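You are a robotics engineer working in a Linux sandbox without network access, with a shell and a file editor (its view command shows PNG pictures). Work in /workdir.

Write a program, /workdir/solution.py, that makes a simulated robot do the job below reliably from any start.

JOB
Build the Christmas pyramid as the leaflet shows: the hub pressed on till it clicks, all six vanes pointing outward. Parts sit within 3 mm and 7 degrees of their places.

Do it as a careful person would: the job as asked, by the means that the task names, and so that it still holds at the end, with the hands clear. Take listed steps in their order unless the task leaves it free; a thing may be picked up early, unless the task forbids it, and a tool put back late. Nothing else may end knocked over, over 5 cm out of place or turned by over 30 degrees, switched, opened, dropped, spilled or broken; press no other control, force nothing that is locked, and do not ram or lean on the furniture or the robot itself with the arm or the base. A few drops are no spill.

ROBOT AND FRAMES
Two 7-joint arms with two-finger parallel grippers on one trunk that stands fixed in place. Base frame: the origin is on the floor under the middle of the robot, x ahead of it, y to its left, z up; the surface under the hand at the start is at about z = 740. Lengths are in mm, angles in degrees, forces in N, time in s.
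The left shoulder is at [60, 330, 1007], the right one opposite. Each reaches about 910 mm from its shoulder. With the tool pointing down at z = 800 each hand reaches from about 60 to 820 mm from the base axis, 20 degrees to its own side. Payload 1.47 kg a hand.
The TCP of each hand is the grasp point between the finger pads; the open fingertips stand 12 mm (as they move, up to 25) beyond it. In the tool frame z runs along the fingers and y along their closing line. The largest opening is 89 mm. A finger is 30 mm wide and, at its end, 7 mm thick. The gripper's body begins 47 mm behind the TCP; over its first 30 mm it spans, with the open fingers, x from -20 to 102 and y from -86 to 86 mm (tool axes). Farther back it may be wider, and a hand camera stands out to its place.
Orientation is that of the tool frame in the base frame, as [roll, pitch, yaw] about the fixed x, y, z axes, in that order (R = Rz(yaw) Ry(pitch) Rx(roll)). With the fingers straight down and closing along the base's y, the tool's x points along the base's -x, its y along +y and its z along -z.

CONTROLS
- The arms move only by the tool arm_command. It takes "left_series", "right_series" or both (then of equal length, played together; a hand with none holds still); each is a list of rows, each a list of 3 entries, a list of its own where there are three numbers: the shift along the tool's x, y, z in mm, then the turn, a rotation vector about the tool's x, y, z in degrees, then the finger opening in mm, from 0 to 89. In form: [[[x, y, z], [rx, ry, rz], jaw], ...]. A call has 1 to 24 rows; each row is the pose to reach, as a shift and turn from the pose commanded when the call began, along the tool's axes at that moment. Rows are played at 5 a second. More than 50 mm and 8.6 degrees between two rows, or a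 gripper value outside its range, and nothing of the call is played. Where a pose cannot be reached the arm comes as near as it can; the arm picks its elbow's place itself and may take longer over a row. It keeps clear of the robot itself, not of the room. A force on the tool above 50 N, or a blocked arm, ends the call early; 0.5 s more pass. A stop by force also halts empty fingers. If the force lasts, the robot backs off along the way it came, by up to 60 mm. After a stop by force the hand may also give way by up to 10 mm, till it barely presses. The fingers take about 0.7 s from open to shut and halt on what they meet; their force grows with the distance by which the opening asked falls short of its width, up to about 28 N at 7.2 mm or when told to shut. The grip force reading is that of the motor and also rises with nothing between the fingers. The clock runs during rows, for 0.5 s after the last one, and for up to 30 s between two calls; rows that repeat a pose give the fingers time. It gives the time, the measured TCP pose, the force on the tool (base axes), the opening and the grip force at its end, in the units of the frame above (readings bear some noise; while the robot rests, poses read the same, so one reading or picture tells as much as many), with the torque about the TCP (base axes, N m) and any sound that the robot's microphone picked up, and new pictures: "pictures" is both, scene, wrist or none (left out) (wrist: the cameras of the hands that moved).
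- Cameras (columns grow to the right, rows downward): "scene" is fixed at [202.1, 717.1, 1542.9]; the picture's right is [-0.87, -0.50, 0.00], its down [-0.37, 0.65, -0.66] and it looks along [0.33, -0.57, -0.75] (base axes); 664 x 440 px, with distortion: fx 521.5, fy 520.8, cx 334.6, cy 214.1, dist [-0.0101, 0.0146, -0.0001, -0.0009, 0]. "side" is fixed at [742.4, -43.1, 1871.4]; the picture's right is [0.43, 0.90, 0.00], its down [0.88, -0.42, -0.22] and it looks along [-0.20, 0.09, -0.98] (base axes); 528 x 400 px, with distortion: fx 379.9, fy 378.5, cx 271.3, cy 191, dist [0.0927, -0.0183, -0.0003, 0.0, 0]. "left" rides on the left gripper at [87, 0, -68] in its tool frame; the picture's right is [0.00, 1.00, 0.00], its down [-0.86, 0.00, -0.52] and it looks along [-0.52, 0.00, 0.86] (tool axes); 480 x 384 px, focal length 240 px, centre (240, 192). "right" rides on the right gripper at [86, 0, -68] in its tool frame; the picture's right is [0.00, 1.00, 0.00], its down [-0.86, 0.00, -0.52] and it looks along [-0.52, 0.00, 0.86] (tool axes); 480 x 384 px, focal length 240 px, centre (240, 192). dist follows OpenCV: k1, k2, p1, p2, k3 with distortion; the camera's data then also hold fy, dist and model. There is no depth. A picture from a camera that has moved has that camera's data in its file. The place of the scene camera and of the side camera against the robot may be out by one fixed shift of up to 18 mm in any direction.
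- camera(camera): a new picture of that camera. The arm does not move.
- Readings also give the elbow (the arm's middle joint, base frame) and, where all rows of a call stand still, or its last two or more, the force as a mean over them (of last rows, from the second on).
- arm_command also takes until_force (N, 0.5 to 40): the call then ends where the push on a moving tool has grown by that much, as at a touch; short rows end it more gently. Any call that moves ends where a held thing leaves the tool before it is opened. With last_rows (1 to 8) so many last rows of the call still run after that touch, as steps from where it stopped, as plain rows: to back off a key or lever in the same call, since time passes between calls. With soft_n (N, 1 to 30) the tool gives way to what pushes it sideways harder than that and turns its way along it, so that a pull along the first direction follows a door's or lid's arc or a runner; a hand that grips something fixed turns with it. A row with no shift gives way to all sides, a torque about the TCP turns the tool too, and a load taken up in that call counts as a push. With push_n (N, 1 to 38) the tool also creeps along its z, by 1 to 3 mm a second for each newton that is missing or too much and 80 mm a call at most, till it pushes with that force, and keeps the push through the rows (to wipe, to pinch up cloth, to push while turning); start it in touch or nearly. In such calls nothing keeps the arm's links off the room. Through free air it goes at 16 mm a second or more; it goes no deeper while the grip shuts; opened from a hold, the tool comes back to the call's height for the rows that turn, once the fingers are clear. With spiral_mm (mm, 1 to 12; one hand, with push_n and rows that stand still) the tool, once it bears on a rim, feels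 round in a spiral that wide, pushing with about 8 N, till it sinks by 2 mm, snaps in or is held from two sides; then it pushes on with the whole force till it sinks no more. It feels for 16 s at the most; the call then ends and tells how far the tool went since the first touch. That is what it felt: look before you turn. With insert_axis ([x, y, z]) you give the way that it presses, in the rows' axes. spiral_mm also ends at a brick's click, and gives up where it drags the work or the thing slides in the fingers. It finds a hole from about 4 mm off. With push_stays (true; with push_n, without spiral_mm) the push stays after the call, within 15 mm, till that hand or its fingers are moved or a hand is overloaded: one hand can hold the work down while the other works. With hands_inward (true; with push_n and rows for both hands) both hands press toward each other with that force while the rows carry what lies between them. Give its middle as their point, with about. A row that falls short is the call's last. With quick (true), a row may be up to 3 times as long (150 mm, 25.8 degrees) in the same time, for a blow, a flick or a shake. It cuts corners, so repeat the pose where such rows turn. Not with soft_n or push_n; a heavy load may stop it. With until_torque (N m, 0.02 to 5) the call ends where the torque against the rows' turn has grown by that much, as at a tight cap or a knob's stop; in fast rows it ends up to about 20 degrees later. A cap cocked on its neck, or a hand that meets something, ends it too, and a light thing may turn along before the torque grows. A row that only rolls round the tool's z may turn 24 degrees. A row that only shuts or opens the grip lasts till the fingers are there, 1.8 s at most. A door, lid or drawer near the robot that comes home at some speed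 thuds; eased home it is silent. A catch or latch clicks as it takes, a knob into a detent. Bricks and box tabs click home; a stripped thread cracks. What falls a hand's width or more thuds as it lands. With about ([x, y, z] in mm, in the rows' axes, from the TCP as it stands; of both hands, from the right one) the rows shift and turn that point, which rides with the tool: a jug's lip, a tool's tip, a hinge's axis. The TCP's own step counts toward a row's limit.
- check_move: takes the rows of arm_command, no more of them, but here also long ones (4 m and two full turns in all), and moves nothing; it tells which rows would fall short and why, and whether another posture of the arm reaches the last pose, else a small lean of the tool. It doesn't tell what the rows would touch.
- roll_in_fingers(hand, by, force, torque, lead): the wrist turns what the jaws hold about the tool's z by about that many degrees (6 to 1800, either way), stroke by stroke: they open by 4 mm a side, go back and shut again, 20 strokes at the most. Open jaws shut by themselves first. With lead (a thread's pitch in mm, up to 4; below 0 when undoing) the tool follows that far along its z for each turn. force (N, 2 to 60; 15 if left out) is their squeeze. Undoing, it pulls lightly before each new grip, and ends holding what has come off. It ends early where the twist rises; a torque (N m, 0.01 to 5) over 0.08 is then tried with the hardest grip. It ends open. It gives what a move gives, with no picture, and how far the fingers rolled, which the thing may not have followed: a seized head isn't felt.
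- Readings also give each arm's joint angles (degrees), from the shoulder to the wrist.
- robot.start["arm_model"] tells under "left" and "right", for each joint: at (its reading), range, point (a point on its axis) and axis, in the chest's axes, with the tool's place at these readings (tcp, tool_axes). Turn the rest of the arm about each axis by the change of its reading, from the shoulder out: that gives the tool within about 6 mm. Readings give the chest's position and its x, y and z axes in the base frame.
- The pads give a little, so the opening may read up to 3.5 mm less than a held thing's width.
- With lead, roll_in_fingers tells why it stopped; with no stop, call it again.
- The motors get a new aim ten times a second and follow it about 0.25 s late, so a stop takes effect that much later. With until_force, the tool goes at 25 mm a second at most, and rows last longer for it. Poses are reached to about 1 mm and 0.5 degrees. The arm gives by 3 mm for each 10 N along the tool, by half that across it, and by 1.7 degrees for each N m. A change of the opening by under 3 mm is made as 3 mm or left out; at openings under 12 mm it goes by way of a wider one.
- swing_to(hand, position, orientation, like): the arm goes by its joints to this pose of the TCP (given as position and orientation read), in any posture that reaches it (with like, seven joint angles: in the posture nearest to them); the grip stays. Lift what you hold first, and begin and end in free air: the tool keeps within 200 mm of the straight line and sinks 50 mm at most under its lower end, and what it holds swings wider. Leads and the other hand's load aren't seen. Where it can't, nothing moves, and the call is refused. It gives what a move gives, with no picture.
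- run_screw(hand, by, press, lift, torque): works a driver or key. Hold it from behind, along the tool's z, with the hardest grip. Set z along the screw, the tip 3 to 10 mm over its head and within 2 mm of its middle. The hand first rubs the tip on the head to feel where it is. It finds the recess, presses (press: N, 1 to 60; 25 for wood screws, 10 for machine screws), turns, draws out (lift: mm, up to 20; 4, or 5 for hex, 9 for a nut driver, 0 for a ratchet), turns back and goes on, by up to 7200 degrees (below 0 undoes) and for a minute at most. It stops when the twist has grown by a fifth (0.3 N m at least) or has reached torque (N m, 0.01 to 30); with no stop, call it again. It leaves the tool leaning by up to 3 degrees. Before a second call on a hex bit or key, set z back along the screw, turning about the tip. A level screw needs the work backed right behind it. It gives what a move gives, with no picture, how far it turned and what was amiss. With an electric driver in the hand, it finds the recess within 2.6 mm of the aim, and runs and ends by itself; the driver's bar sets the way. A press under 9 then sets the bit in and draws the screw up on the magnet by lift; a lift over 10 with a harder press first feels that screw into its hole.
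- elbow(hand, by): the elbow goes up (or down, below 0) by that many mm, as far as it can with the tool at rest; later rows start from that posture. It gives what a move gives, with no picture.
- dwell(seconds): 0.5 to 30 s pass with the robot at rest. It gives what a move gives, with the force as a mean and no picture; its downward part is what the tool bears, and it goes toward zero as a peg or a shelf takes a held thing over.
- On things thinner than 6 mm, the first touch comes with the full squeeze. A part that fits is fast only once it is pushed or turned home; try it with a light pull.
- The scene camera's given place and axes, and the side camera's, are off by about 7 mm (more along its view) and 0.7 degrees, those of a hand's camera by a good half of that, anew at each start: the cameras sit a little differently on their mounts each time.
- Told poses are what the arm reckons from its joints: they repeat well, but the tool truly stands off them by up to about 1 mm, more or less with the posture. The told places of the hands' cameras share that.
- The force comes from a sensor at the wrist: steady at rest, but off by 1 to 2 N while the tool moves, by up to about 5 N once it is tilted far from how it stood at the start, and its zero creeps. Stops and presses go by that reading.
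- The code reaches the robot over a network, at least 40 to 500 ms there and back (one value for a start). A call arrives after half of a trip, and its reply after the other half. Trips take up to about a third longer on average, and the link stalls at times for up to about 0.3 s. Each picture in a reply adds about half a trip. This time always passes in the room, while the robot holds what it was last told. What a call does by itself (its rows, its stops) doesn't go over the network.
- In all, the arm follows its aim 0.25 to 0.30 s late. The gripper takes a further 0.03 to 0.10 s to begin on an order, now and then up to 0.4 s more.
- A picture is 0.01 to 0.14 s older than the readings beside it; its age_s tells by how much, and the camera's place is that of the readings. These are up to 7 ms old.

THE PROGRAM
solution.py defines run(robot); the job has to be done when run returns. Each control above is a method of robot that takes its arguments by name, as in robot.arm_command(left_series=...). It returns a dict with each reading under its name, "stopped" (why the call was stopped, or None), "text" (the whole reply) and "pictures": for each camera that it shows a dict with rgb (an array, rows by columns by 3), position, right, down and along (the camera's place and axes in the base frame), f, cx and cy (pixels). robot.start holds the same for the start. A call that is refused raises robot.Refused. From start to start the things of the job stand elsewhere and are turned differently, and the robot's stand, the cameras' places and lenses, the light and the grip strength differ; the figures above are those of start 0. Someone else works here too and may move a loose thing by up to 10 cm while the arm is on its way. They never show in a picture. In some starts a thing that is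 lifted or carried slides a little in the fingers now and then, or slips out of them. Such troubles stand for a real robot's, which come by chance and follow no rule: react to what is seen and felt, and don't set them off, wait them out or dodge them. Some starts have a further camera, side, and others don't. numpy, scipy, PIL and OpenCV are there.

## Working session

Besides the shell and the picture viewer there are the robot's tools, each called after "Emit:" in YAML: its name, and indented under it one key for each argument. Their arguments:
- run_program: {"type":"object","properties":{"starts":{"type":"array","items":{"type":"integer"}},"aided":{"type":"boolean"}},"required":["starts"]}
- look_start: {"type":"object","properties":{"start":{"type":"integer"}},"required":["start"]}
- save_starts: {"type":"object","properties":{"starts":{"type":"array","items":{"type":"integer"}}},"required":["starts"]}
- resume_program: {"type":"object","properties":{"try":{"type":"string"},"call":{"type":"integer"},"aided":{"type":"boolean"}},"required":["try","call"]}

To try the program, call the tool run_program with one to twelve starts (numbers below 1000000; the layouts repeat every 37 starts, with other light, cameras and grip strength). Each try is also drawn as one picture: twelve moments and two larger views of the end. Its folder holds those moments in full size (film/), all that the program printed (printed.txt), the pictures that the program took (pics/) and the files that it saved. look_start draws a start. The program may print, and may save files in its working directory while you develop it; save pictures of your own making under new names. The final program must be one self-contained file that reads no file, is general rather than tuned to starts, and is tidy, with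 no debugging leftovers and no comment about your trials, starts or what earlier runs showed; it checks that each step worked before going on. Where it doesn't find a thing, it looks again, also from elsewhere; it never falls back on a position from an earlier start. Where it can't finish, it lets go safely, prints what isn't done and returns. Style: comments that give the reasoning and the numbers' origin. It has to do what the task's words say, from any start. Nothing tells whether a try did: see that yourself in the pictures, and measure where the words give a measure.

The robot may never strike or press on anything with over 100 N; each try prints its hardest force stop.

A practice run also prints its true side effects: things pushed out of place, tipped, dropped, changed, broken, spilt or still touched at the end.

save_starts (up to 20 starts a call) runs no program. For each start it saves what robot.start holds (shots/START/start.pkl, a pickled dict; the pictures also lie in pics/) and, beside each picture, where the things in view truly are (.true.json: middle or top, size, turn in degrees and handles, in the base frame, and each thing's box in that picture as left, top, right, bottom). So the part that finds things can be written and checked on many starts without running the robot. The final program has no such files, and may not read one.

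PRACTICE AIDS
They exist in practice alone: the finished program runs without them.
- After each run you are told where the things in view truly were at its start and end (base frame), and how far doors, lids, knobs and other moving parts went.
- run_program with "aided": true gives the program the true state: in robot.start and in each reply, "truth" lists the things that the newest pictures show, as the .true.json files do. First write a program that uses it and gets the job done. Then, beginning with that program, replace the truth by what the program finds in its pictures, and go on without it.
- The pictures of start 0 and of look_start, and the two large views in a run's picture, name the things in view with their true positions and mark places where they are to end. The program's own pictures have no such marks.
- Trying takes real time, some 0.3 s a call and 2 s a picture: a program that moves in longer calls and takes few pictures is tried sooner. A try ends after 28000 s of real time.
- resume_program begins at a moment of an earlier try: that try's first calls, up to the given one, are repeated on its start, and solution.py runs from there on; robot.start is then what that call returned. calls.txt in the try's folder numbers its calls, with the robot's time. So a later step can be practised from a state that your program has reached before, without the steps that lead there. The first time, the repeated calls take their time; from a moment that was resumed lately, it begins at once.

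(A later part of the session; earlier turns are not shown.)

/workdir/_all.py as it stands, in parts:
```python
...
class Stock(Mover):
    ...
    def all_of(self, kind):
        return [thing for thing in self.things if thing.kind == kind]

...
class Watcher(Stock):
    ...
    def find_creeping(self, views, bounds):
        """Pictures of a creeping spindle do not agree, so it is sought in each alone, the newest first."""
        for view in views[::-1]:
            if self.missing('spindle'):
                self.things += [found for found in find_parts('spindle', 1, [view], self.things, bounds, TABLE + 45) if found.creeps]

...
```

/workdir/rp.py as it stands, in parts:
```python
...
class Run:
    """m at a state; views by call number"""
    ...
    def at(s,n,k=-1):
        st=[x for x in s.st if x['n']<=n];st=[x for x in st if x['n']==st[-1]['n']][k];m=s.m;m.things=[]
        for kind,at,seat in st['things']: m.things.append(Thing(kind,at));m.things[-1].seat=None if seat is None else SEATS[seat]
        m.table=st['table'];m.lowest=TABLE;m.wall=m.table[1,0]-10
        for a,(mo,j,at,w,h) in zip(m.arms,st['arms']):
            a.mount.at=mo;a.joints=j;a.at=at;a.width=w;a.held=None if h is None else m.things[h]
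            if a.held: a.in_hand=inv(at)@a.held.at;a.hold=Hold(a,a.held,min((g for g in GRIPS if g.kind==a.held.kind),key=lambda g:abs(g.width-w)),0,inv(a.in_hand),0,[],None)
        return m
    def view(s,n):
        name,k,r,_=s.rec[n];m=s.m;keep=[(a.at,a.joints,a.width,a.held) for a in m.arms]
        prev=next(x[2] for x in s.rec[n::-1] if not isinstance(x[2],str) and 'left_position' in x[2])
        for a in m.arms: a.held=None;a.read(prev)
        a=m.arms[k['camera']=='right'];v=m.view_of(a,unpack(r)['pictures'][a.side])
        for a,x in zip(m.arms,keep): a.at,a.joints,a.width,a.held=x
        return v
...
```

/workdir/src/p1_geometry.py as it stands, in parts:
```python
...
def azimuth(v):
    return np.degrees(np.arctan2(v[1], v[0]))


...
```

```bash
cd /workdir && cat src/p7_plan.py | sed -n 300,560p
```

```text
        at, obstacles, holds = part.at @ roll, (obstacles or self.obstacles(part)).around(part.middle), []
        if not PERIOD[part.kind]:
            # A round part may be given any turn; with a level y, it can be pinched where it lies.
            at = frame(at[:3, 3], np.cross(at[:3, 2], Z if part.tilt > 3 else at[:3, 3] * (1, 1, 0)), at[:3, 2])
        for arm in self.arms:
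            for (grip, lean, yaw), rough in self.directions(part, arm, at @ spins(part.kind), None, grips).items():
                roomiest = max(rough, key=lambda end: apply(end.tool, finger_corners(round(grip.opening)))[:, 2].min())
                holds += [Hold(arm, part, grip, lean, turn(yaw * Z) @ grasp, weakness + self.grudge(arm, grip, lean), rough, obstacles)
                          for grasp, weakness in unlike_grasps(grip, lean, roomiest.at @ turn(yaw * Z), obstacles)]
        return holds

    def slanted_picks(self, part, obstacles=None):
        """The holds that take a lying vane by the upper edge of its blade."""
        holds = []
        for grip, degrees in itertools.product(EDGE_GRIPS * (part.kind == 'vane'), range(-48, 49, 12)):
            edge = grip.patch.mean(0)
            if apply(part.at, edge)[2] > apply(part.at, (edge[0], 0, BLADE[2, 3]))[2]:
                roll = turn(degrees * X, edge)
                for hold in self.picks(part, obstacles, [grip], roll):
                    hold.roll, hold.weakness = roll, hold.weakness + abs(degrees) / 25
                    holds.append(hold)
        return holds

    def any_pick(self, parts, obstacles=None):
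        """A hold that picks up one of the parts, wherever that is to go; or None."""
        return (first_possible(hold for part in parts for hold in self.picks(part, obstacles))
                or first_possible(hold for part in parts for hold in self.slanted_picks(part, obstacles)))

    def places(self, part, seat, arms):
        """All holds that may put such a part into the seat."""
        at = self.seat_pose(seat)
        obstacles = self.obstacles(part).around(at[:3, 3])
        return [Hold(arm, part, grip, lean, turn(yaw * Z) @ grasp, weakness + self.grudge(arm, grip, lean), rough, obstacles)
                for arm in arms for (grip, lean, yaw), rough in self.directions(part, arm, at @ spins(part.kind), seat).items()
                for grasp, weakness in unlike_grasps(grip, lean)]

    def direct_plan(self, picks, places):
        """The best plan in which one arm does it all."""
        def direction(hold):
            return hold.arm, hold.grip, hold.lean, round(azimuth(hold.grasp[:3, 1]))

        like, best, patience = {direction(place): place for place in places}, None, 0
        same = {(place.arm, place.grasp.tobytes()): place for place in places}
        pairs = [(pick, like[direction(pick)]) for pick in picks if direction(pick) in like]
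        for pick, other in sorted(pairs, key=lambda pair: pair[0].weakness + pair[0].least + pair[1].least):
            # The longer the search goes on after a first plan, the more a better one has to promise.
            most = best.cost - pick.weakness if best else np.inf
            if pick.least + other.least > most - 0.2 - 0.01 * patience:
                break
            place = same.setdefault((pick.arm, pick.grasp.tobytes()), Hold(
                pick.arm, pick.part, pick.grip, pick.lean, pick.grasp, pick.weakness, other.rough, other.obstacles))
            if pick.least + place.cost < most and pick.cost + place.cost < most:
                best = Plan(pick.weakness + pick.cost + place.cost, pick, place)
            patience += bool(best)
        return best

    def handover_plan(self, picks, places, most=np.inf):
        """The best plan that costs less than `most` in which one arm picks the part up and the other places it."""
        bounds = [np.array([hold.weakness + hold.least for hold in holds]) for holds in (picks, places)]
        costs = np.add.outer(*bounds) + HANDOVER_COST
        costs[np.equal.outer([pick.arm.side for pick in picks], [place.arm.side for place in places])] = np.inf
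        checked, tries = set(), 0
        while costs.size and costs.min() < most and tries < 4000:
            i, j = np.unravel_index(costs.argmin(), costs.shape)
            pick, place = picks[i], places[j]
            if pick not in checked:
                checked.add(pick)
                costs[i] += pick.cost - pick.least
            elif place not in checked:
                checked.add(place)
                costs[:, j] += place.cost - place.least
            else:
                meeting = self.meeting(pick, place)
                if meeting:
                    return Plan(costs[i, j], pick, place, meeting)
                costs[i, j], tries = np.inf, tries + 1
        return None

    def meeting(self, giver, taker):
        """Finds how the two hands fit on the part together, and where both arms can then be."""
        grasps = spins(giver.part.kind)[::1 if PERIOD[giver.part.kind] else 2] @ taker.grasp
        # Hands that point at each other are farthest apart.
        for grasp in sorted(grasps, key=lambda grasp: grasp[:3, 2] @ giver.grasp[:3, 2])[:7]:
            meeting = (self.hands_fit(giver.grasp, giver.grip, grasp, taker.grip, 3.2 + giver.spare)
                       and self.meeting_place(giver, taker, grasp))
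            if meeting:
                return meeting
        return None

    @staticmethod
    def hands_fit(giver, givers_grip, taker, takers_grip, least):
        """Whether the taker's open fingers can come in, and the giver's then go out, with a gap to spare."""
        return all(hands_gap(giver, givers_grip.width, taker @ pose(-back * Z), takers_grip.opening, detail) > least + 0.1 * back
                   and hands_gap(giver @ pose(-back * Z), givers_grip.release, taker, takers_grip.width, detail) > least + 0.1 * back
                   for detail, back in ((pads, 0), (half_hand, 0), (half_hand, 15), (half_hand, 40)))

    def meeting_place(self, giver, taker, grasp):
        """Over the table, and low, so that a part that is lost does not fall far."""
        axes = Rotation.random(600, random_state=0).as_matrix()
        axes = axes[((axes @ giver.grasp[:3, 2]) @ (0, np.sign(giver.arm.chain.shoulder[1]), 0) < 0.2)
                    & ((axes @ giver.grasp[:3, 2])[:, 2] < 0.1) & ((axes @ grasp[:3, 2])[:, 2] < 0.1)][:80]
        x = max(self.table[1, 0] - TABLE_DEPTH + 110, 450)
        poses = np.array([pose((x, y, z), a) for a in axes for y in (-130, 130) for z in (TABLE + 200, TABLE + 320)]).reshape(-1, 4, 4)
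        arms, grasps, obstacles = (giver.arm, taker.arm), (giver.grasp, grasp), self.obstacles(giver.part)
        solved = [arm.chain.solve(poses @ own, arm.joints, 0.3) for arm, own in zip(arms, grasps)]
        costs = solved[0][1] + solved[1][1] + (poses[:, 2, 3] - TABLE) / 300
        for k in np.argsort(costs)[:min(np.isfinite(costs).sum(), 40)]:
            tools = [poses[k] @ own @ np.array([np.eye(4), pose(-STAND_OFF * Z)]) for own in grasps]
            postures = [straight_postures(arm.chain, own, joints[k]) for arm, own, (joints, _) in zip(arms, tools, solved)]
            if any(own is None for own in postures):
                continue
            one, two = balls = [arm.chain.balls(own) for arm, own in zip(arms, postures)]
            apart_by = min(arm_gaps(one[:, :-6], two).min(), arm_gaps(two[:, :-6], one).min(),
                           arm_gaps(one[1:], two[:1])[0] - 5, arm_gaps(two[1:], one[:1])[0] - 5)
            if apart_by > ARMS_APART and all(obstacles.ball_gaps(own).min() > 15 and not at_trunk(own).any() for own in balls):
                return Meeting(grasp, tools, postures)
        return None

    def open_seats(self, kind):
        """The far seats come first, so that the hands need not reach over what they have built."""
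        return sorted(self.free_seats(kind), key=lambda seat: -self.seat_pose(seat)[0, 3])

    def plan(self, picks, kind):
        """The best plan for the first seat that one of the picks can fill, or None."""
        for seat in self.open_seats(kind) if picks else ():
            places = self.places(picks[0].part, seat, self.arms)
            direct = self.direct_plan(picks, places)
            plan = self.handover_plan(picks, places, direct.cost if direct else np.inf) or direct
            if plan:
                return plan
        return None

    def plan_from_hand(self, arm):
        """The same for a part that is in the fingers already."""
        part, taken = arm.held, Taken(arm)
        for seat in self.open_seats(part.kind):
            at = self.seat_pose(seat)
            direct = Taken(arm, [(spun, seat) for spun in at @ spins(part.kind)], self.obstacles().around(at[:3, 3]))
            if direct.cost > HANDOVER_COST + 1.5:
                plan = self.handover_plan([taken], self.places(part, seat, [self.other(arm)]), direct.cost)
                if plan:
                    return plan
            if direct.end:
                return Plan(direct.cost, taken, direct)
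        return None

    def in_due_time(self, part):
        """What will stand round a loose part when it is the last of its kind."""
        done, poses = ORDER[:ORDER.index(part.kind) + 1], {'base': self.built('base')[0].at}
        things = [thing for thing in self.things if thing.kind not in done]
        for seat in [seat for seat in SEATS if seat.kind in done]:
            poses[seat.kind] = poses[seat.host] @ seat.on_host
            things.append(Thing(seat.kind, poses[seat.kind]))
        return Obstacles(things, self.wall)

    def rescue(self):
        """A hold for a part that can be gripped now, but not once the pyramid has grown beside it; or None."""
        for part in [part for kind in ORDER[1:] for part in self.loose(kind) if not part.stays_free]:
            near = norm((part.middle - self.built('base')[0].middle)[:2]) < 260
            part.stays_free = not near or bool(self.any_pick([part], self.in_due_time(part)))
            hold = None if part.stays_free else self.any_pick([part])
            if hold:
                return hold
        return None

    def out_of_reach(self, part):
        """Whether no hold at all could put such a part into one of its seats."""
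        return not all(first_possible(self.places(part, seat, self.arms)) for seat in self.open_seats(part.kind))

    def better_stand(self, part):
        """A hold of a cup, and a shift of the base by that cup that brings the part's seats within reach."""
        base = self.built('base')[0]
        stood, rest = base.at, [thing for thing in self.things if thing is not base]
        cups = [Thing('cup', stood @ pose((*cup, 0))) for cup in CUPS]
        over_base = Obstacles(rest, self.wall, TABLE + BASE_TOP + 2.8)
        hold = first_possible(hold for cup in cups for hold in self.picks(cup, over_base, [CUP]))
        around = Obstacles([thing for thing in rest if not thing.seat], self.wall, -np.inf)
        for far, way in itertools.product((25, 35, 45, 65, 90) if hold else (), (180, 155, 205, 130, 230)):
            shifts = np.outer(np.linspace(0, far, 6), heading(way))
            gaps = [min(around.load_gap(base, pose(shift) @ stood), around.hand_gap(pose(shift) @ hold.end.tool, CUP.opening)) for shift in shifts]
            if min(gaps) < min(gaps[0] - 1, 4) or straight_postures(hold.arm.chain, [pose(shifts[-1]) @ hold.end.tool, hold.end.tool], hold.end.joints) is None:
                continue
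            # The last 10 mm of the shift are to spare.
            self.update(base, pose((far - 10) * heading(way)) @ stood)
            enough = not self.out_of_reach(part)
            self.update(base, stood)
            if enough:
                return hold, shifts[-1]
        return None

    def strokes(self, part):
        """Shifts that would leave a part with more room, the most promising first. They differ from search to search."""
        others, random, found = self.obstacles(part), np.random.default_rng(self.searches), []
        least = min(others.load_gap(part, pose(4 * Z) @ part.at), 2) - 1
        for far, way in itertools.product((35, 60, 100), range(0, 360, 15)):
            shift = far * heading(way)
            there = part.middle + shift
            if (within(there, self.table + [[50], [-50]])
                    and all(others.load_gap(part, pose(share * shift + 4 * Z) @ part.at) > least for share in np.linspace(0, 1, 9))):
                room = min(others.tree.query(there + 8 * Z)[0], 70)
                found.append((0.2 * far - room + 0.1 * norm(there[:2] - (450, 0)) + random.uniform(0, 10), shift))
        return [shift for _, shift in sorted(found, key=lambda pair: pair[0])]

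    def pusher(self, part, shift):
        """An arm, its tool poses (behind the part, and before that) and its postures to push the part with shut fingers."""
        way, across, points = unit(shift), np.cross(Z, unit(shift)), apply(part.at, part.shape.skin)
        floor = max(points[:, 2].min(), TABLE)
        points = points[points[:, 2] < floor + 16]
        tail, tools = points[points @ way < (points @ way).min() + 3].mean(0), []
        pointings = [-Z] + [np.sin(lean) * heading(a) - np.cos(lean) * Z for lean in np.radians((22, 45, 65)) for a in range(0, 360, 45)]
        for pointing, closing in itertools.product(pointings, (way, -way, across, -across)):
            tool = frame(0 * Z, closing, pointing)
            corners = apply(tool, finger_corners(0))
            tips = corners[corners[:, 2] < corners[:, 2].min() + 12]
            place = ((tail @ way - (tips @ way).max() - 5) * way + (tail - tips.mean(0)) @ across * across + (floor + 2.5 - tips[:, 2].min()) * Z)
            tools += [pose(place + aside * across) @ tool for aside in (0, 6, -6)]
        others, everything, tools = self.obstacles(part).around(tail), self.obstacles().around(tail), np.array(tools)
        solved = [(cost + 2 * tool[2, 2], arm, tool, joints) for arm in self.arms
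                  for tool, joints, cost in zip(tools, *arm.chain.solve(tools, arm.joints, 0.3)) if np.isfinite(cost)]
        for _, arm, tool, joints in sorted(solved, key=lambda entry: entry[0]):
            way_in = [tool @ pose(-back * Z) for back in (0, BACK, 8, 22)]
            onward = [pose(share * shift) @ tool for share in (0.2, 0.4, 0.6, 0.8, 1)] + [pose(shift) @ at for at in way_in[1:]]
            if all(everything.hand_gap(at, 0) > LEAST_GAP for at in way_in) and all(others.hand_gap(at, 0) > LEAST_GAP for at in onward):
                postures = straight_postures(arm.chain, way_in[:2] + onward[4:6], joints)
                if postures is not None and others.ball_gaps(arm.chain.balls(postures)[:, :-6]).min() > 0:
                    return arm, way_in[:2], postures
        return None

    def resting_place(self, arm):
        """A hold that puts the held part down on free table, if possible where there is a plan for it."""
        part, obstacles, found = arm.held, self.obstacles(), []
        spots = level_grid(self.table + [[70, 250], [-150, -250]], 35, TABLE + 25).reshape(-1, 3)
        room = np.minimum(obstacles.tree.query(spots)[0], 90) * (obstacles.flat_gaps(spots) > 5)
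        # Both arms reach best some 430 mm ahead, in the middle; but the vanes will span 200 mm.
        worth = room / 30 - np.abs(spots[:, 1]) / 150 - np.abs(spots[:, 0] - 430) / 200
        worth -= sum(4 * ramp(norm(spots - base.middle), 230, 170) for base in self.all_of('base'))
        for _ in range(8):
            spot = spots[worth.argmax()]
            worth[norm(spots - spot) < 60] = -np.inf
            for tilt in [np.eye(4)] * (part.kind != 'vane') + lying(part.kind):
                points = apply(tilt, part.shape.points)
                rest = pose(-np.r_[points[:, :2].mean(0), points[:, 2].min()]) @ tilt
                poses = [pose((*spot[:2], TABLE)) @ turn(yaw * Z) @ rest for yaw in range(0, 360, 30)]
                poses = [spun for at in poses if obstacles.load_gap(part, pose(17 * Z) @ at) > 12 for spun in at @ spins(part.kind)]
                # Where the fingers stand out under a lying part, it has to fall the last few millimetres.
                for height in (2, 7, 14) if tilt[2, 2] < 0.9 else (2,):
                    hold = Taken(arm, [(pose(height * Z) @ at, None) for at in poses], obstacles.around(spot))
                    if hold.end:
                        break
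                if hold.end:
                    picks = self.picks(Thing(part.kind, pose(-height * Z) @ hold.end.at))
                    if self.plan(picks, part.kind) if self.due() == part.kind else first_possible(picks):
                        return hold
                    found.append(hold)
        return found[0] if found else None
```

```bash
cd /workdir && sed -n 165,400p src/p6_stock.py
```

```text
        for opening in (25, 55, OPEN):
            rows = [[[0, 0, 0], [0, 0, 0], opening]] * 2
            reply = self.robot.arm_command(left_series=rows, right_series=rows, pictures='none')
            for arm in self.arms:
                arm.read(reply)
            for arm in self.arms:
                picture, width = self.robot.camera(camera=arm.side)['pictures'][arm.side], round(arm.width, 1)
                views.append(self.view_of(arm, picture))
                self.finger_views[View(picture, np.eye(4), arm.mount, [(links(width), np.eye(4))], arm.cloth)] = pads(width)
        self.fit_mounts([], [], WIDE)
        return views[-2:]

    def fit_mounts(self, views, things, reaches):
        """The fingers fix a camera's place well but its aim less so; large things seen from all round fix that."""
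        fingers = Body(pads(OPEN), np.eye(4), np.full(6, 0.001))
        fingers.shape_in = self.finger_views.get
        bodies = [Body(thing.shape, thing.at, (5, 5, 0.5, 0.1, 0.1, 2)) for thing in things]
        for body in bodies:
            body.shape_in = dict.fromkeys(views, body.shape).get
        fit([*self.finger_views, *views], [fingers, *bodies], reaches=reaches,
            slack=[0.001] * len(self.finger_views) + [0.3] * len(views), mounts=[arm.mount for arm in self.arms])
        for thing, body in zip(things, bodies):
            self.update(thing, body.at)

    def look_or_clear(self, arm, *where, **wishes):
        """As look_from; if the other arm is in the way, it goes home first."""
        view = self.look_from(arm, *where, **wishes)
        if view is None and self.park(self.other(arm)):
            view = self.look_from(arm, *where, **wishes)
        return view

    def survey(self, shift=0.0):
        """Pictures of the whole table from 380 mm over it, each arm taking its own side.

        The gripper is held on a different side for each, which shows up errors in the camera's aim.
        """
        views, wall, middle = [], self.table[1, 0], self.table[:, 1].mean()
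        for arm in self.arms:
            out = np.sign(arm.chain.shoulder[1]) * Y
            if arm.jaw != OPEN and not arm.held:
                arm.set_jaw(OPEN)
            for before, aside, hand_side in ((420, 110, -out), (610, 120, -X), (610, 370, -X), (400, 380, out)):
                target = np.array([wall - before + 40 + shift, middle, TABLE]) + (aside + shift) * out
                eyes = [target + (-back, 0, up) for up in (380, 440) for back in (40, 120, 200)]
                views.append(self.look_or_clear(arm, eyes, target, (0, 1, 2, 1.5, 2.5, 3.5), hand_side=1.5 * hand_side))
        return [view for view in views if view]

    def look_round(self, target, count, distances, elevations, sights=None):
        """Pictures of a place from sides that differ, each by whichever free hand has the better view."""
        views, eyes = [], eyes_round(target, distances, elevations, 30)
        free = [arm for arm in self.arms if not arm.held]
        for _ in range(count):
            costs = norm(eyes - target) / 150
            for view in views:
                costs = costs + 4 * ramp(unit(eyes - target) @ unit(view.eye - target), 0.3, 1)
            arm = min(free, key=lambda arm: next(self.viewpoints(arm, eyes, target, costs, sights), (np.inf,))[0])
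            if arm.jaw != OPEN:
                arm.set_jaw(OPEN)
            views += filter(None, [self.look_or_clear(arm, eyes, target, costs, sights=sights)])
        return views

    def fly_high(self):
        """While a thing may be anywhere, the hands stay over the tallest: the spindle, or the pyramid."""
        tops = [apply(thing.at, thing.shape.points)[:, 2].max() for thing in self.things if thing.seat]
        self.keep_over = max([TABLE + 195, *tops])

    def sought(self):
        return any(self.missing(kind) for kind in (*ORDER, 'base'))

    def first_look(self):
        self.fly_high()
        views = self.calibrate()
        self.table = find_table(views)
        if self.table is None:
            raise Mishap('the table is not to be seen')
        self.wall = self.table[1, 0] - 150  # the leaflet's upper edge is some 100 mm from the wall
        views += self.survey()
        self.table = find_table(views)
        self.find_slabs(views)
        self.fit_mounts(views, [thing for thing in self.things if thing.kind != 'leaflet'], (6, 4, 3, 2, 2))
        self.find_missing(views, self.table)
        if self.sought() and not any(thing.creeps for thing in self.things):
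            self.search()

    def search(self):
        """Looks for what is amiss: round where it was last seen, over the whole table, and into the pyramid.

        Each search takes other viewpoints than the one before.
        """
        log('search', [k for k in SHAPES if k != 'cup' and self.missing(k)], self.last_seen)
        spot, shift = self.last_seen, (0, 40, -40, 80, -80)[self.searches % 5]
        self.searches += 1
        self.fly_high()
        if spot is not None:
            spot = np.r_[spot[:2] + shift / 2, TABLE + 30]
            self.take_stock(self.look_round(spot, 4, (330, 400, 470), (50, 65, 80)), square_round(spot, 200))
        if spot is None or self.sought():
            self.take_stock(self.survey(shift or 20), self.table)
        self.keep_over = None
        for base in self.all_of('base') if self.sought() else ():
            views = self.look_round(base.middle + (70 + shift / 2) * Z, 4, (280, 350), (25, 40, 55))
            self.take_stock(views, square_round(base.middle, 170), top=TABLE + 250)
        self.last_seen = None
        log(' found; missing', [k for k in SHAPES if k != 'cup' and self.missing(k)])

    def take_stock(self, views, bounds, top=TABLE + 60):
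        bounds = np.clip(bounds, *self.table)
        self.refind_base(views)
        self.refind_rotor(views)
        self.review(views, bounds)
        self.find_missing(views, bounds, top)

    def refind_base(self, views):
        """Measures the base again. If it has been moved, all that is built on it has gone along."""
        for base in self.all_of('base'):
            def fitted(at):
                return fit(views, [self.body_of(Thing('base', at))], screens_of(others), COARSE, slack=0.5, spacing=6)[0]

            others = [thing for thing in self.things if thing not in (base, *self.riders(base))]
            body = fitted(base.at)
            found = merit(body) < 0.6 and body.length > 400 and find_slab('base', views, others, self.table)
            if found:
                body = max(body, fitted(turned_like('base', found.at, base.at)), key=merit)
            log('  refind base %.2f %.0f' % (merit(body), body.length), np.round(apart(base.at, body.at), 1))
            if merit(body) > 0.45 and body.length > 400:
                self.update(base, body.at)

    def refind_rotor(self, views):
        """The rotor turns at a touch, and without the bar it tips by 3 degrees. It is fitted as a whole."""
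        def fitted(at):
            body = self.body_of(top, 1.5)
            body.shape, body.at, body.guess = whole, at, at
            return fit(views, [body], screens, COARSE, slack=1.0, spacing=5)[0]

        def worth(body):
            """Of poses that look alike, the one nearest to the old is believed."""
            return merit(body) - 0.1 * ramp(apart(body.at, top.at)[1], 0, 15) - apart(body.at, top.at)[1] / 3000

        for top in (self.built('hub') + self.built('spindle'))[:1]:
            parts = [top, *self.riders(top)]
            whole = Shape([(apply(inv(top.at), corners), colour) for part in parts
                           for corners, colour in zip(part.pieces(), part.shape.colours)], top.shape.holes)
            screens = screens_of(self.things, *parts)
            best = first = fitted(top.at)
            if merit(best) < 0.72 and best.length > 150:
                tips = [turn(3.3 * heading(a), top.at[:3, 3]) @ upright(top.at, 0 * Z) for a in range(0, 360, 60)]
                best = max([best, *map(fitted, [] if top.square else tips)], key=worth)
                half = 180 if len(parts) > 1 else PERIOD[top.kind] // 2
                best = max([best, *(fitted(best.at @ turn(yaw * Z)) for yaw in range(-half, half, 12))], key=worth)
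            log('  rotor %.2f -> %.2f' % (merit(first), merit(best)), '%.0f' % best.length, np.round(apart(top.at, best.at), 1))
            if merit(best) > 0.5 and best.length > 150:
                self.update(top, best.at)

    def find_slabs(self, views):
        for kind in ('leaflet', 'base', 'dark board', 'light board'):
            found = self.missing(kind) and find_slab(kind, views, self.things, self.table)
            if found:
                self.things.append(found)
        if not self.missing('leaflet'):
            self.wall = self.table[1, 0] - 10

    def find_seated(self, views):
        """Finds parts that are in their seats already."""
        for kind in ORDER:
            for seat in self.free_seats(kind):
                at = self.seat_pose(seat)
                near = best_views(views, apply(at, SHAPES[kind].middle), 4)
                if near and self.missing(kind):
                    body = best_fit(kind, [at], near, screens_of(self.things))
                    if self.shows(kind, body, near, self.things) and self.sits(kind, body.at, seat):
                        self.things.append(Thing(kind, body.at, near))
                        self.install(self.things[-1], seat)

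    @staticmethod
    def shows(kind, body, views, others, least=0.5):
        """Whether the body's outline lies on edges, and its colour within them where no other thing is."""
        return merit(body) > least and coloured(kind, body.at, views, others) > -0.1

    def gone(self, thing, views):
        """Whether the views show the thing's place, and there neither its colour nor its outline."""
        near, others = best_views(views, thing.middle, 3), [other for other in self.things if other is not thing]
        if not near or (thing.kind not in SLABS and coloured(thing.kind, thing.at, near, others) > -0.3):
            return False
        body = fit(near, [self.body_of(thing)], screens_of(others), (6, 4, 2), slack=0.5, spacing=6)[0]
        if body.support < 0.6: log('  review', thing.kind, 'support %.2f length %.0f' % (body.support, body.length))
        return body.support < 0.35 and body.length > (400 if thing.kind in SLABS else 40)

    def review(self, views, bounds, sure=True):
        """Finds the things within bounds that are gone, and forgets them.

        Views that are not `sure` only cast doubt on the pyramid, which a search then clears up.
        """
        held = [arm.held for arm in self.arms]
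        for thing in list(self.things):
            if (thing in self.things and thing not in held and thing.kind != 'leaflet' and not self.pinned(thing) and not thing.creeps
                    and within(thing.middle, bounds) and self.gone(thing, views)):
                if thing.kind == 'base' or (thing.seat and not sure):
                    self.last_seen = thing.middle
                    return
                self.forget(thing)

    def find_missing(self, views, bounds, top=TABLE + 60):
        self.find_slabs(views)
        self.find_seated(views)
        for kind in MAIN_COLOUR:
            if kind == 'post':
                self.find_posts_on_board(views)
            if self.missing(kind):
                self.things += find_parts(kind, self.missing(kind), views, self.things, bounds, top)
            if kind == 'spindle':
                self.find_creeping(views, bounds)
        for part in [part for kind in ORDER for part in self.loose(kind) if not any(part is arm.held for arm in self.arms)]:
            for seat in self.free_seats(part.kind):
                if self.sits(part.kind, part.at, seat):
                    self.install(part, seat)

    def find_creeping(self, views, bounds):
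        """Pictures of a creeping spindle do not agree, so it is sought in each alone, the newest first."""
        for view in views[::-1]:
            if self.missing('spindle'):
                self.things += [found for found in find_parts('spindle', 1, [view], self.things, bounds, TABLE + 45) if found.creeps]

    def find_posts_on_board(self, views):
        """Posts have the light board's colour, so they are sought by their edges at its holes."""
        found = []
        for board, way, hole in itertools.product(self.all_of('light board') * bool(self.missing('post')), (1, -1), POST_HOLES):
            at = board.at @ pose((*np.multiply(way, hole), BOARD_TOP - POST_HOLE_DEPTH))
            near = best_views(views, apply(at, SHAPES['post'].middle), 5)
            if near:
                body = fit(near, [Body(SHAPES['post'], at, (1.5, 1.5, 1, 0.7, 0.7, 0.1))], screens_of(self.things), (4, 3, 2), 0.4, 3)[0]
                found.append((merit(body), Thing('post', body.at, near)))
        for worth, post in sorted(found, key=lambda pair: -pair[0]):
            TRACE.append(('post', worth))
            if worth > 0.5 and self.missing('post') and all(norm(post.middle - other.middle) > 20 for other in self.all_of('post')):
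                self.things.append(post)
```

```bash
cd /workdir && sed -n 1,175p src/p3b_search.py
```

```text
# ---------------------------------------------------------------------------------------------
# Finding things
# ---------------------------------------------------------------------------------------------

# The colour by which each part is sought, and the turns about its own z that leave it the same.
MAIN_COLOUR = {'spindle': WHITE, 'hub': WOOD, 'bar': RED, 'post': WOOD, 'candle': RED, 'fir': GREEN, 'vane': WOOD}
PERIOD = {'base': 180, 'cup': 0, 'spindle': 120, 'hub': 60, 'bar': 180, 'post': 0, 'candle': 0, 'fir': 0, 'vane': 360}


def screens_of(things, *without):
    return [(thing.shape, thing.at) for thing in things if thing not in without]


def evidence(view, colour, things=()):
    """+1 where the colour shows, -1 where it doesn't, 0 where something known accounts for the pixel."""
    known = [piece for thing in things for piece, own in zip(thing.pieces(), thing.shape.colours)
             if thing.kind not in SLABS or own in (colour, WHITE, BRASS)]
    out = view.colour(colour) / np.float32(127.5) - 1
    out[view.screened | view.mask(known, 3)] = 0
    return out


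def from_above(views, maps, grid):
    """The mean of the views' maps at a level grid of points, drawn toward 0 where few views tell."""
    total, weight = np.zeros((2, *grid.shape[:2]), np.float32)
    for view, image in zip(views, maps):
        uv, depth = view.project(grid)
        seen = sample(image, uv, cv2.BORDER_CONSTANT) * (depth > 50)
        total += seen
        weight += np.abs(seen)
    return total / (weight + 0.7)


def level_grid(bounds, step, z):
    (x0, y0), (x1, y1) = bounds
    return np.stack(np.broadcast_arrays(*np.ix_(np.arange(x0, x1, step), np.arange(y0, y1, step)), z), -1)


def find_table(views):
    """The corners (near right, far left) of the green table top, as far as the views show it."""
    grid = level_grid(((100, -1000), (1500, 1000)), 8, TABLE)
    green = from_above(views, [evidence(view, CLOTH) for view in views], grid) > 0.3
    green = grid[ndimage.binary_opening(green, np.ones((5, 5)))][:, :2]
    return np.array([green.min(0), green.max(0)]) if len(green) > 500 else None


def find_slab(kind, views, things, table):
    """Finds one of the large flat things: its colours within its outline, and not around it."""
    shape, step = SHAPES[kind], 4
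    grid = level_grid(table + [[-20], [20]], step, TABLE + (5 if kind == 'leaflet' else BOARD_TOP))
    pieces = {colour: np.flatnonzero(shape.colours == colour)[-4:] for colour in set(shape.colours)}
    plans = {colour: from_above(views, [evidence(view, colour, things) for view in views], grid) for colour in pieces}
    size = step * int(norm(shape.points[:, :2]).max() / step + 5)
    square = level_grid(((-size, -size), (size + 1, size + 1)), step, 0.0)
    kernels = {}
    for colour, chosen in pieces.items():
        gap = np.min([shape.gaps(square.reshape(-1, 3) + shape.centres[k, 2] * Z)[:, k] for k in chosen], 0)
        front = square[..., 0].ravel() < (40 if kind == 'leaflet' else np.inf)  # behind the leaflet all is white
        inside, around = front & (gap < 0), front & (gap > 3) & (gap < 16)
        kernels[colour] = (inside / inside.sum() - around / around.sum()).reshape(square.shape[:2]) / 2 / len(pieces)
    best = (0.35, None)
    for yaw in (range(-45, 46, 3) if kind == 'leaflet' else range(0, 180, 3)):
        spin = cv2.getRotationMatrix2D((size / step, size / step), yaw, 1)
        score = sum(cv2.filter2D(plans[colour], -1, cv2.warpAffine(kernel, spin, kernel.shape), borderType=cv2.BORDER_CONSTANT)
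                    for colour, kernel in kernels.items())
        if score.max() > best[0]:
            best = (score.max(), pose((*grid.reshape(-1, 3)[score.argmax(), :2], TABLE)) @ turn(yaw * Z))
    if best[1] is None:
        return None
    # The base is nearly square, so only its edges and holes tell which way it is turned.
    bodies = [fit(views, [Body(shape, best[1] @ turn(yaw * Z), (8, 8, 0.5, 0.1, 0.1, 3))], screens_of(things),
                  reaches=(10, 6, 3, 2), slack=0.5, spacing=6)[0] for yaw in ((0, 90) if kind == 'base' else (0,))]
    best = max(bodies, key=merit)
    return Thing(kind, flat_on_table(best.at), views) if merit(best) > 0.4 else None


def flat_on_table(at):
    return pose((*at[:2, 3], TABLE)) @ turn(azimuth(at[:3, 0]) * Z)


@lru_cache(maxsize=None)
def patches(kind):
    """Even samples of the part's surface in its main colour, with normals as long as their share of it."""
    shape, random = SHAPES[kind], np.random.default_rng(0)
    hulls = [hull for hull, colour in zip(shape.hulls, shape.colours) if colour == MAIN_COLOUR[kind]]
    corners = np.vstack([hull.points[hull.simplices] for hull in hulls])
    normals = np.vstack([hull.equations[:, :3] for hull in hulls])
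    areas = norm(np.cross(corners[:, 1] - corners[:, 0], corners[:, 2] - corners[:, 0]))
    chosen = random.choice(len(areas), 3000, p=areas / areas.sum())
    points = (corners[chosen] * random.dirichlet((1, 1, 1), len(chosen))[..., None]).sum(1)
    outside = shape.gaps(points + 0.3 * normals[chosen]).min(1) > 0
    points, normals = points[outside], normals[chosen][outside]
    keep, far = [0], np.inf
    while len(keep) < 110:
        far = np.minimum(far, norm(points - points[keep[-1]]) + 4 * norm(normals - normals[keep[-1]]))
        keep.append(far.argmax())
    return points[keep], normals[keep] * 4 / len(keep)


def lying(kind):
    """How a part is turned when it lies on its side, as follows from its outline."""
    if kind == 'vane':
        return [turn(-7 * Y) @ turn(roll * X) for roll in (-86, 94)]
    return [turn({'fir': 95, 'spindle': 107}.get(kind, 90) * X)]


@lru_cache(maxsize=None)
def attitudes(kind):
    """Orientations to try for a part: upright ones, lying ones, and random ones for all the rest."""
    yaws = [turn(yaw * Z) for yaw in range(0, 360, 8)]
    return (np.array(yaws[:1 if PERIOD[kind] < 180 else None])[:, :3, :3],
            np.array([yaw @ rest for yaw in yaws for rest in lying(kind)])[:, :3, :3],
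            Rotation.random(2000 if kind == 'vane' else 200, random_state=0).as_matrix())


def cover(kind, axes, places, views, maps):
    """For many poses, how much of the part's colour the part would cover, less the rest that it would."""
    points, normals = patches(kind)
    turned = axes.transpose(0, 2, 1)
    world = points @ turned + places[:, None]
    score = 0
    for view, image in zip(views, maps):
        facing = np.maximum((unit(view.eye - world[:, 0])[:, None] @ axes)[:, 0] @ normals.T, 0)
        score = score + (facing * sample(image, view.project(world)[0], cv2.BORDER_CONSTANT)).sum(1)
    sunk = TABLE - 3 - world[..., 2].min(1)
    return score / len(views) - 0.03 * np.maximum(sunk, 0)


def best_views(views, point, count):
    """The views that show a point largest, from directions that differ."""
    shown = []
    for view in views:
        uv, depth = view.project(point)
        if depth > 50 and view.shows(uv, 10) and not view.screened[int(uv[1]), int(uv[0])]:
            shown.append(view)
    chosen = []
    while shown and len(chosen) < count:
        chosen.append(min(shown, key=lambda view: norm(view.eye - point) * (
            1 + sum(ramp(angle(view.eye - point, other.eye - point), 30, 0) for other in chosen))))
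        shown.remove(chosen[-1])
    return chosen


def guesses_at(kind, point, views, maps):
    """A few unlike poses in which the part would best cover the patch of its colour at a point.

    The best poses are shaken at random by ever less, and each keeps the best of its variants.
    """
    random, points = np.random.default_rng(0), patches(kind)[0]
    middle, found = points.mean(0), []
    length = np.linalg.svd(points - middle, full_matrices=False)[2][0]
    anchors = middle + np.outer((-1, 0, 1), length) * np.std(points @ length)
    for axes, free, wanted in zip(attitudes(kind), (Z, Z, np.ones(3)), (1, 2, 4 if kind == 'vane' else 1)):
        axes, places = np.tile(axes, (3, 1, 1)), np.vstack([point - axes @ anchor for anchor in anchors])
        scores = cover(kind, axes, places, views, maps)
        for keep, size in ((25, 8), (15, 6), (10, 4), (6, 2.5), (5, 1.5)):
            order = np.argsort(-scores)[:keep * wanted]
            jitter = random.normal(size=(2, len(order), 16, 3)) * size * (np.arange(16) > 0)[:, None]
            centres = np.repeat(places[order] + axes[order] @ middle, 16, 0) + jitter[0].reshape(-1, 3)
            axes = Rotation.from_rotvec(jitter[1].reshape(-1, 3) * free, degrees=True).as_matrix() @ np.repeat(axes[order], 16, 0)
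            places = centres - axes @ middle
            scores = cover(kind, axes, places, views, maps)
            order = scores.reshape(-1, 16).argmax(1) + 16 * np.arange(len(order))
            axes, places, scores = axes[order], places[order], scores[order]
        wanted += len(found)
        for k in np.argsort(-scores):
            at = pose(places[k], axes[k])
            if len(found) < wanted and all(differ(kind, at, other) > 7 for _, other in found):
                found.append((scores[k], at))
    best = max(score for score, _ in found)
    return [at for score, at in found if score >= best - 0.5 * abs(best)]


def differ(kind, a, b):
```

```bash
cd /workdir && sed -n 1,160p src/p6_stock.py
```

```text
# ---------------------------------------------------------------------------------------------
# Knowing where everything is
# ---------------------------------------------------------------------------------------------

ORDER = ('spindle', 'fir', 'post', 'bar', 'candle', 'hub', 'vane')  # the leaflet's steps 2 to 8
TABLE_DEPTH = 690.0  # from the wall to the near edge, as measured; only used to aim the cameras


class Seat:
    """A place for a part on its host, and how far the part sinks into it (`depth`)."""

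    def __init__(self, kind, host, place, depth, yaw=0.0):
        self.kind, self.host, self.depth = kind, host, depth
        self.on_host = pose(place) @ turn(yaw * Z)


# The yaws are those of the leaflet's view from above.
SEATS = [Seat('spindle', 'base', (0, 0, BASE_TOP - 18), 18, yaw=30),
         *(Seat('fir', 'spindle', FIR_CIRCLE * heading(a) + (PLATTER_TOP - 10) * Z, 10) for a in (0, 120, 240)),
         *(Seat('post', 'base', (x, 0, BASE_TOP - 17), 17) for x in (POST_X, -POST_X)),
         Seat('bar', 'base', (0, 0, BASE_TOP + 120.5), 47.5),
         *(Seat('candle', 'base', (*cup, 26), 14) for cup in CUPS),
         Seat('hub', 'spindle', (0, 0, 176.3), 9.7, yaw=30),
         *(Seat('vane', 'hub', SLOT_CIRCLE * heading(a) + (HUB_TOP - 12) * Z, 12, yaw=a) for a in range(0, 360, 60))]


def yaw_between(a, b):
    """How far the second pose is turned about the first one's z."""
    local = inv(a) @ b
    return np.degrees(np.arctan2(local[1, 0] - local[0, 1], local[0, 0] + local[1, 1]))


def turned_like(kind, goal, at):
    """The goal, turned about its axis as near to a pose as the part's likeness allows."""
    yaw, period = yaw_between(goal, at), PERIOD[kind]
    return goal @ turn((period * round(yaw / period) if period else yaw) * Z)


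def coloured(kind, at, views, things=()):
    return cover(kind, at[None, :3, :3], at[None, :3, 3], views, [evidence(view, MAIN_COLOUR[kind], things) for view in views])[0]


def square_round(point, half):
    return point[:2] + [[-half], [half]]


def within(point, bounds):
    return ((point[:2] > bounds[0]) & (point[:2] < bounds[1])).all()


def eyes_round(target, distances, elevations, step=20):
    return np.array([target + distance * (np.cos(up) * heading(a) + np.sin(up) * Z)
                     for distance in distances for up in np.radians(elevations) for a in range(0, 360, step)])


class Stock(Mover):
    """The list of things, and how they are built onto each other."""

    def __init__(self, robot):
        super().__init__(robot)
        self.last_seen = None  # where a thing was that has gone, or is in doubt

    def all_of(self, kind):
        return [thing for thing in self.things if thing.kind == kind]

    def built(self, kind):
        return [thing for thing in self.all_of(kind) if thing.seat or kind in SLABS]

    def loose(self, kind):
        return [thing for thing in self.all_of(kind) if not thing.seat]

    def missing(self, kind):
        return (1 if kind in SLABS else sum(seat.kind == kind for seat in SEATS)) - len(self.all_of(kind))

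    def host(self, seat):
        return next(iter(self.built(seat.host)), None)

    def seat_pose(self, seat):
        return self.host(seat).at @ seat.on_host

    def free_seats(self, kind):
        return [seat for seat in SEATS if seat.kind == kind and self.host(seat)
                and not any(thing.seat is seat for thing in self.things)]

    def undone(self):
        return [kind for kind in ORDER if sum(part.fast for part in self.built(kind)) < sum(seat.kind == kind for seat in SEATS)]

    def due(self):
        return next(iter(self.undone()), None)

    def riders(self, host):
        """All that is built onto a thing, and onto that in turn."""
        first = [thing for thing in self.things if thing.seat and self.host(thing.seat) is host]
        return first + [thing for rider in first for thing in self.riders(rider)]

    def pinned(self, thing):
        """Whether a later part holds a built one in its place."""
        return bool(thing.seat and self.built({'spindle': 'bar', 'post': 'bar', 'bar': 'hub'}.get(thing.kind)))

    def sits(self, kind, at, seat):
        """Whether a part is in a seat. A hub that is not pressed home yet rests higher."""
        local = inv(self.seat_pose(seat)) @ at
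        off = apply(local, seat.depth * Z) - seat.depth * Z
        yaw = yaw_between(turned_like(kind, np.eye(4), local), local) if kind in ('bar', 'vane') else 0
        return norm(off[:2]) < 4 and abs(off[2]) < 3 + seat.depth * (kind == 'hub') and np.hypot(angle(local[:3, 2], Z), yaw) < 7

    def install(self, part, seat):
        """Notes a part as built in. Some stand flat on their shoulders, and the bar holds the spindle upright."""
        part.seat = seat
        part.square = part.kind in ('post', 'bar', 'hub') and part.tilt < 1.5
        self.update(part, part.at)
        for spindle in self.built('spindle') if part.kind == 'bar' else ():
            spindle.square = True
            self.update(spindle, spindle.at)

    def carry(self, thing, at):
        move = at @ inv(thing.at)
        for moved in (thing, *self.riders(thing)):
            moved.at = squared(move @ moved.at)

    def update(self, thing, at):
        """Takes a new pose for a thing, as far as its place allows it; what is built onto it goes along."""
        if thing.kind in SLABS:
            at = flat_on_table(at)
        elif thing.square:
            at = upright(at, thing.shape.middle)
        if thing.kind == 'spindle' and self.pinned(thing):
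            # The bar's hole leaves the rod 0.7 mm of play.
            off = (self.built('bar')[0].at - at)[:3, 3] * (X + Y)
            at = pose(unit(off) * max(norm(off) - 0.6, 0)) @ at
        if thing.kind == 'hub' and thing.seat:
            spindle = self.host(thing.seat)
            self.carry(spindle, spindle.at @ turn(yaw_between(thing.at, at) * Z))
        self.carry(thing, at)

    def forget(self, thing):
        gone = [thing, *self.riders(thing)]
        self.things = [other for other in self.things if other not in gone]
        self.last_seen = thing.middle

    @staticmethod
    def body_of(thing, doubt=1.0):
        """The thing as a body to measure, as free to move as its place lets it be."""
        yaw = 8 if PERIOD.get(thing.kind) else 0.1
        if thing.kind in SLABS:
            return Body(thing.shape, thing.at, doubt * np.array((4, 4, 1.5, 0.15, 0.15, 3)))
        if thing.seat:
            tilt = 0.25 if thing.square else 2
            return Body(thing.shape, thing.at, doubt * np.array((2.5, 2.5, 2, tilt, tilt, yaw)), pose(5 * Z))
        tilt = 1 if thing.tilt < 3 else 4
        return Body(thing.shape, thing.at, (3, 3, 3, tilt, tilt, yaw))


class Watcher(Stock):
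    """Keeps the list of things true to what the cameras show."""

    def __init__(self, robot):
        super().__init__(robot)
        self.table, self.finger_views, self.searches = None, {}, 0
```

```bash
cd /workdir && sed -n 175,260p src/p3b_search.py; grep -n "creeps" src/*.py | cut -c1-170; grep -n "class Thing" -A45 src/p2_models.py src/p3_vision.py | cut -d- -f2- | cut -c1-170 | head -60
```

```text
def differ(kind, a, b):
    """How far the part's ends are apart in two poses, its likeness under turns left aside."""
    marks = {'vane': ((0, 0, 0), (0, 0, 48), (75, 0, 28))}.get(kind, np.outer((0, SHAPES[kind].points[:, 2].max()), Z))
    if kind == 'bar':
        marks = np.array([(90, 0, 8), (-90, 0, 8)])
        return min(norm(apply(a, marks) - apply(b, marks[::way])).max() for way in (1, -1))
    return norm(apply(a, marks) - apply(b, marks)).max()


def look_alikes(kind, at):
    """The poses that may be mistaken for this one: end over end, or turned by part of a period."""
    shape = SHAPES[kind]
    if kind == 'vane':
        return [at @ turn(180 * X, BLADE[:3, 3])]
    if kind in ('spindle', 'hub'):
        return [at @ turn(yaw * Z) for yaw in range(15, PERIOD[kind], 15)]
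    if kind == 'bar':
        return [at @ turn(90 * X, shape.middle)]
    return [at @ turn(180 * X, shape.middle)] * int(at[2, 2] < 0.9)


def upright(at, about):
    return turn_onto(at[:3, 2], Z, apply(at, about)) @ at


def best_fit(kind, guesses, views, screens):
    """Fits each guess to the edges, then the best one's look-alikes, and returns the best body."""
    shape = SHAPES[kind]

    def fitted(at, reaches):
        # The bar is alike on both faces, and none of the others can stand on its head.
        if at[2, 2] < (0 if kind == 'bar' else -0.9):
            at = at @ turn(180 * X, shape.middle)
        standing = angle(at[:3, 2], Z) < 7
        tilt = 1.0 if standing else 8
        body = Body(shape, upright(at, shape.middle) if standing else at, (4, 4, 4, tilt, tilt, 10 if PERIOD[kind] else 0.1))
        return fit(views, [body], screens, reaches, slack=0.4, spacing=3)[0]

    best = max((fitted(at, (6, 4, 2)) for at in guesses), key=merit)
    if best.support > 0.35:
        best = max((fitted(at, (5, 3, 2)) for at in [best.at, *look_alikes(kind, best.at)]), key=merit)
    return best


def merit(body):
    return body.support * body.length / (body.length + 30)


def overlap(kind, at, thing):
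    """The share of a part's surface that lies on or in another thing."""
    return (thing.shape.gaps(apply(inv(thing.at) @ at, patches(kind)[0])).min(1) < 1.5).mean()


def find_parts(kind, count, views, things, bounds, top=TABLE + 60):
    """Finds up to `count` more parts of a kind within bounds, starting from patches of their colour."""
    found, colour = [], MAIN_COLOUR[kind]
    maps = {view: evidence(view, colour, things) for view in views}
    grids = np.array([level_grid(bounds, 4, z) for z in np.arange(TABLE + 6, top, 8)])
    grown = [cv2.dilate(image, np.ones((3, 3))) for image in maps.values()]
    solid = ramp(np.array([from_above(views, grown, grid) for grid in grids]), 0.2, 0.6)
    size = {'spindle': 20, 'hub': 16}.get(kind, 7)
    peaks = ndimage.gaussian_filter(solid, (0.7, size / 4, size / 4), mode='constant')
    for _ in range(count + 8):
        if len(found) == count or peaks.max() < 0.1:
            break
        point = grids.reshape(-1, 3)[peaks.argmax()]
        peaks[norm(grids - point) < 2.5 * size] = 0
        near = best_views(views, point, 4)
        if not near:
            continue
        body = best_fit(kind, guesses_at(kind, point, near, [maps[view] for view in near]), near, screens_of(things + found))
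        covered = cover(kind, body.at[None, :3, :3], body.at[None, :3, 3], near, [maps[view] for view in near])[0]
        TRACE.append((kind, point, body, covered, len(near)))
        # A bright ground bleeds into the rim of a small part, so good edges may make up for some colour.
        if (merit(body) + 0.5 * min(covered - 0.05, 0) > 0.55
                and all(overlap(kind, body.at, thing) < 0.35 for thing in things + found if thing.kind not in SLABS)):
            found.append(Thing(kind, body.at, near))
            for view, image in maps.items():
                image[view.mask(found[-1].pieces(), 2)] = 0
            nearby = norm(grids - found[-1].middle) < found[-1].shape.radius + 40
            peaks[nearby] *= found[-1].shape.gaps(apply(inv(body.at), grids[nearby] * (1, 1, 0) + point * Z)).min(1) > 12
    return found

TRACE = []
src/p1_geometry.py:208:    def creeps(self):
src/p1_geometry.py:209:        """A spindle that has tipped onto its platter's rim creeps the way that it leans, till it meets something."""
src/p6_stock.py:246:        if self.sought() and not any(thing.creeps for thing in self.things):
src/p6_stock.py:359:            if (thing in self.things and thing not in held and thing.kind != 'leaflet' and not self.pinned(thing) and not thing.creeps
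src/p6_stock.py:385:                self.things += [found for found in find_parts('spindle', 1, [view], self.things, bounds, TABLE + 45) if found.creeps]
src/p8_skills.py:100:        if part.creeps:
src/p8_skills.py:553:        hold = None if parts[0].creeps else self.rescue()
```

```bash
cd /workdir && export OMP_NUM_THREADS=1 OPENBLAS_NUM_THREADS=1; cat > q2.py <<'E'
from t5 import *
for run,ns in(('016_start3',(42,46,49,52,55,59)),('016_start30',(8,13,19,23))):
    R=Run(run)
    for n in ns:
        m=R.at(R.st[0]['n']);m.things=[t for t in m.things if t.kind!='spindle'];t0=time.time();m.find_creeping([R.view(n)],m.table)
        print(run,n,[(np.round(t.at[:3,3]),round(t.tilt),round(azimuth(t.at[:3,2]))) for t in m.all_of('spindle')],'%.1f'%(time.time()-t0))
E
timeout 550 python q2.py; sed -n 195,214p src/p1_geometry.py
```

```text
016_start3 42 [] 0.9
016_start3 46 [] 0.8
016_start3 49 [] 0.3
016_start3 52 [] 0.8
016_start3 55 [(array([875., 270., 740.]), 24, -39)] 0.3
016_start3 59 [(array([890., 254., 742.]), 24, -42)] 0.4
016_start30 8 [] 0.9
016_start30 13 [] 0.0
016_start30 19 [] 0.2
016_start30 23 [(array([749., 444., 742.]), 23, 62)] 0.3
        self.fast = kind != 'hub'  # whether it holds once it is in its seat; the hub has to click first
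        self.close = False  # whether it has been measured from close by
        self.stays_free = False  # whether it is known that the growing pyramid will not shut it in

    @property
    def middle(self):
        return apply(self.at, self.shape.middle)

    @property
    def tilt(self):
        return angle(self.at[:3, 2], Z)

    @property
    def creeps(self):
        """A spindle that has tipped onto its platter's rim creeps the way that it leans, till it meets something."""
        return self.kind == 'spindle' and 12 < self.tilt < 40

    def pieces(self):
        return [apply(self.at, corners) for corners in self.shape.corners]
```

```bash
cd /workdir && export OMP_NUM_THREADS=1 OPENBLAS_NUM_THREADS=1; (timeout 570 python smoke.py 1 18 > /tmp/s1.txt 2>&1 &) ; timeout 570 python smoke.py 16 25; cat /tmp/s1.txt
```

```text
16 CRASH ['vane'] t 1585 cpu 83 rescue vane rw9l-50t36(1.0,1.0) [810.  40. 750.]|  lay_down at [848.  51. 745.]|rescue vane rw9l50t36(1.6,1.0) [ 820. -100.  749.]|  lay_down at [ 509. -245.  750.]
25 True [] t 1697 cpu 126 search ['spindle'] None
1 True [] t 1650 cpu 84 rescue vane rw9l-50t37(1.3,1.6) [873. -43. 751.]|  lay_down at [ 640. -306.  750.]|drag [-90.   0.   0.] rw20l-15t15(0.3,0.9)|search [] [627.5  -40.83 760.9 ]
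18 True [] t 1697 cpu 99 rescue vane rw9l-130t44(1.2,2.0) [ 784. -121.  751|  lay_down at [433. -60. 745.]|drag [-45.   0.   0.] lw20l-30t30(0.2,0.8)|search [] [632.62  76.41 760.9 ]/workdir/_all.py:1336: UserWarning: Gimbal lock detected. Setting third angle to zero since it is not possible to uniquely determine all angles.
  self.sweep(arm, leg, goal if leg is way[-1] else None, 3 if attempt else 1)
/workdir/_all.py:1117: UserWarning: Gimbal lock detected. Setting third angle to zero since it is not possible to uniquely determine all angles.
  self.read(self.robot.swing_to(
/workdir/smoke.py:11: UserWarning: Gimbal lock detected. Setting third angle to zero since it is not possible to uniquely determine all angles.
  r=super().arm_command(**k);m=s.m
Traceback (most recent call last):
  File "/workdir/smoke.py", line 28, in <module>
    try: done=m.build();m.finish()
              ~~~~~~~^^
  File "/workdir/_all.py", line 3042, in build
    if self.step():
       ~~~~~~~~~^^
  File "/workdir/_all.py", line 3029, in step
    self.fetch(kind)
    ~~~~~~~~~~^^^^^^
  File "/workdir/_all.py", line 2947, in fetch
    self.nudge(parts[self.searches % len(parts)])
    ~~~~~~~~~~^^^^^^^^^^^^^^^^^^^^^^^^^^^^^^^^^^^
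  File "/workdir/_all.py", line 2664, in nudge
    arm.set_jaw(0)
    ~~~~~~~~~~~^^^
  File "/workdir/_all.py", line 1113, in set_jaw
    self.rows([self.at] * 2)
    ~~~~~~~~~^^^^^^^^^^^^^^^
  File "/workdir/_all.py", line 1080, in rows
    self.read(self.robot.arm_command(**{f'{self.side}_series': series}, pictures='none', **options))
              ~~~~~~~~~~~~~~~~~~~~~~^^^^^^^^^^^^^^^^^^^^^^^^^^^^^^^^^^^^^^^^^^^^^^^^^^^^^^^^^^^^^^^
  File "/workdir/smoke.py", line 13, in arm_command
    if a.side+'_series' in k and a.jaw==0: s.state[a.side+'_width']=(a.hold if a.held else m.trying).grip.width
                                                                    ^^^^^^^^^^^^^^^^^^^^^^^^^^^^^^^^^^^^^
AttributeError: 'NoneType' object has no attribute 'grip'
```

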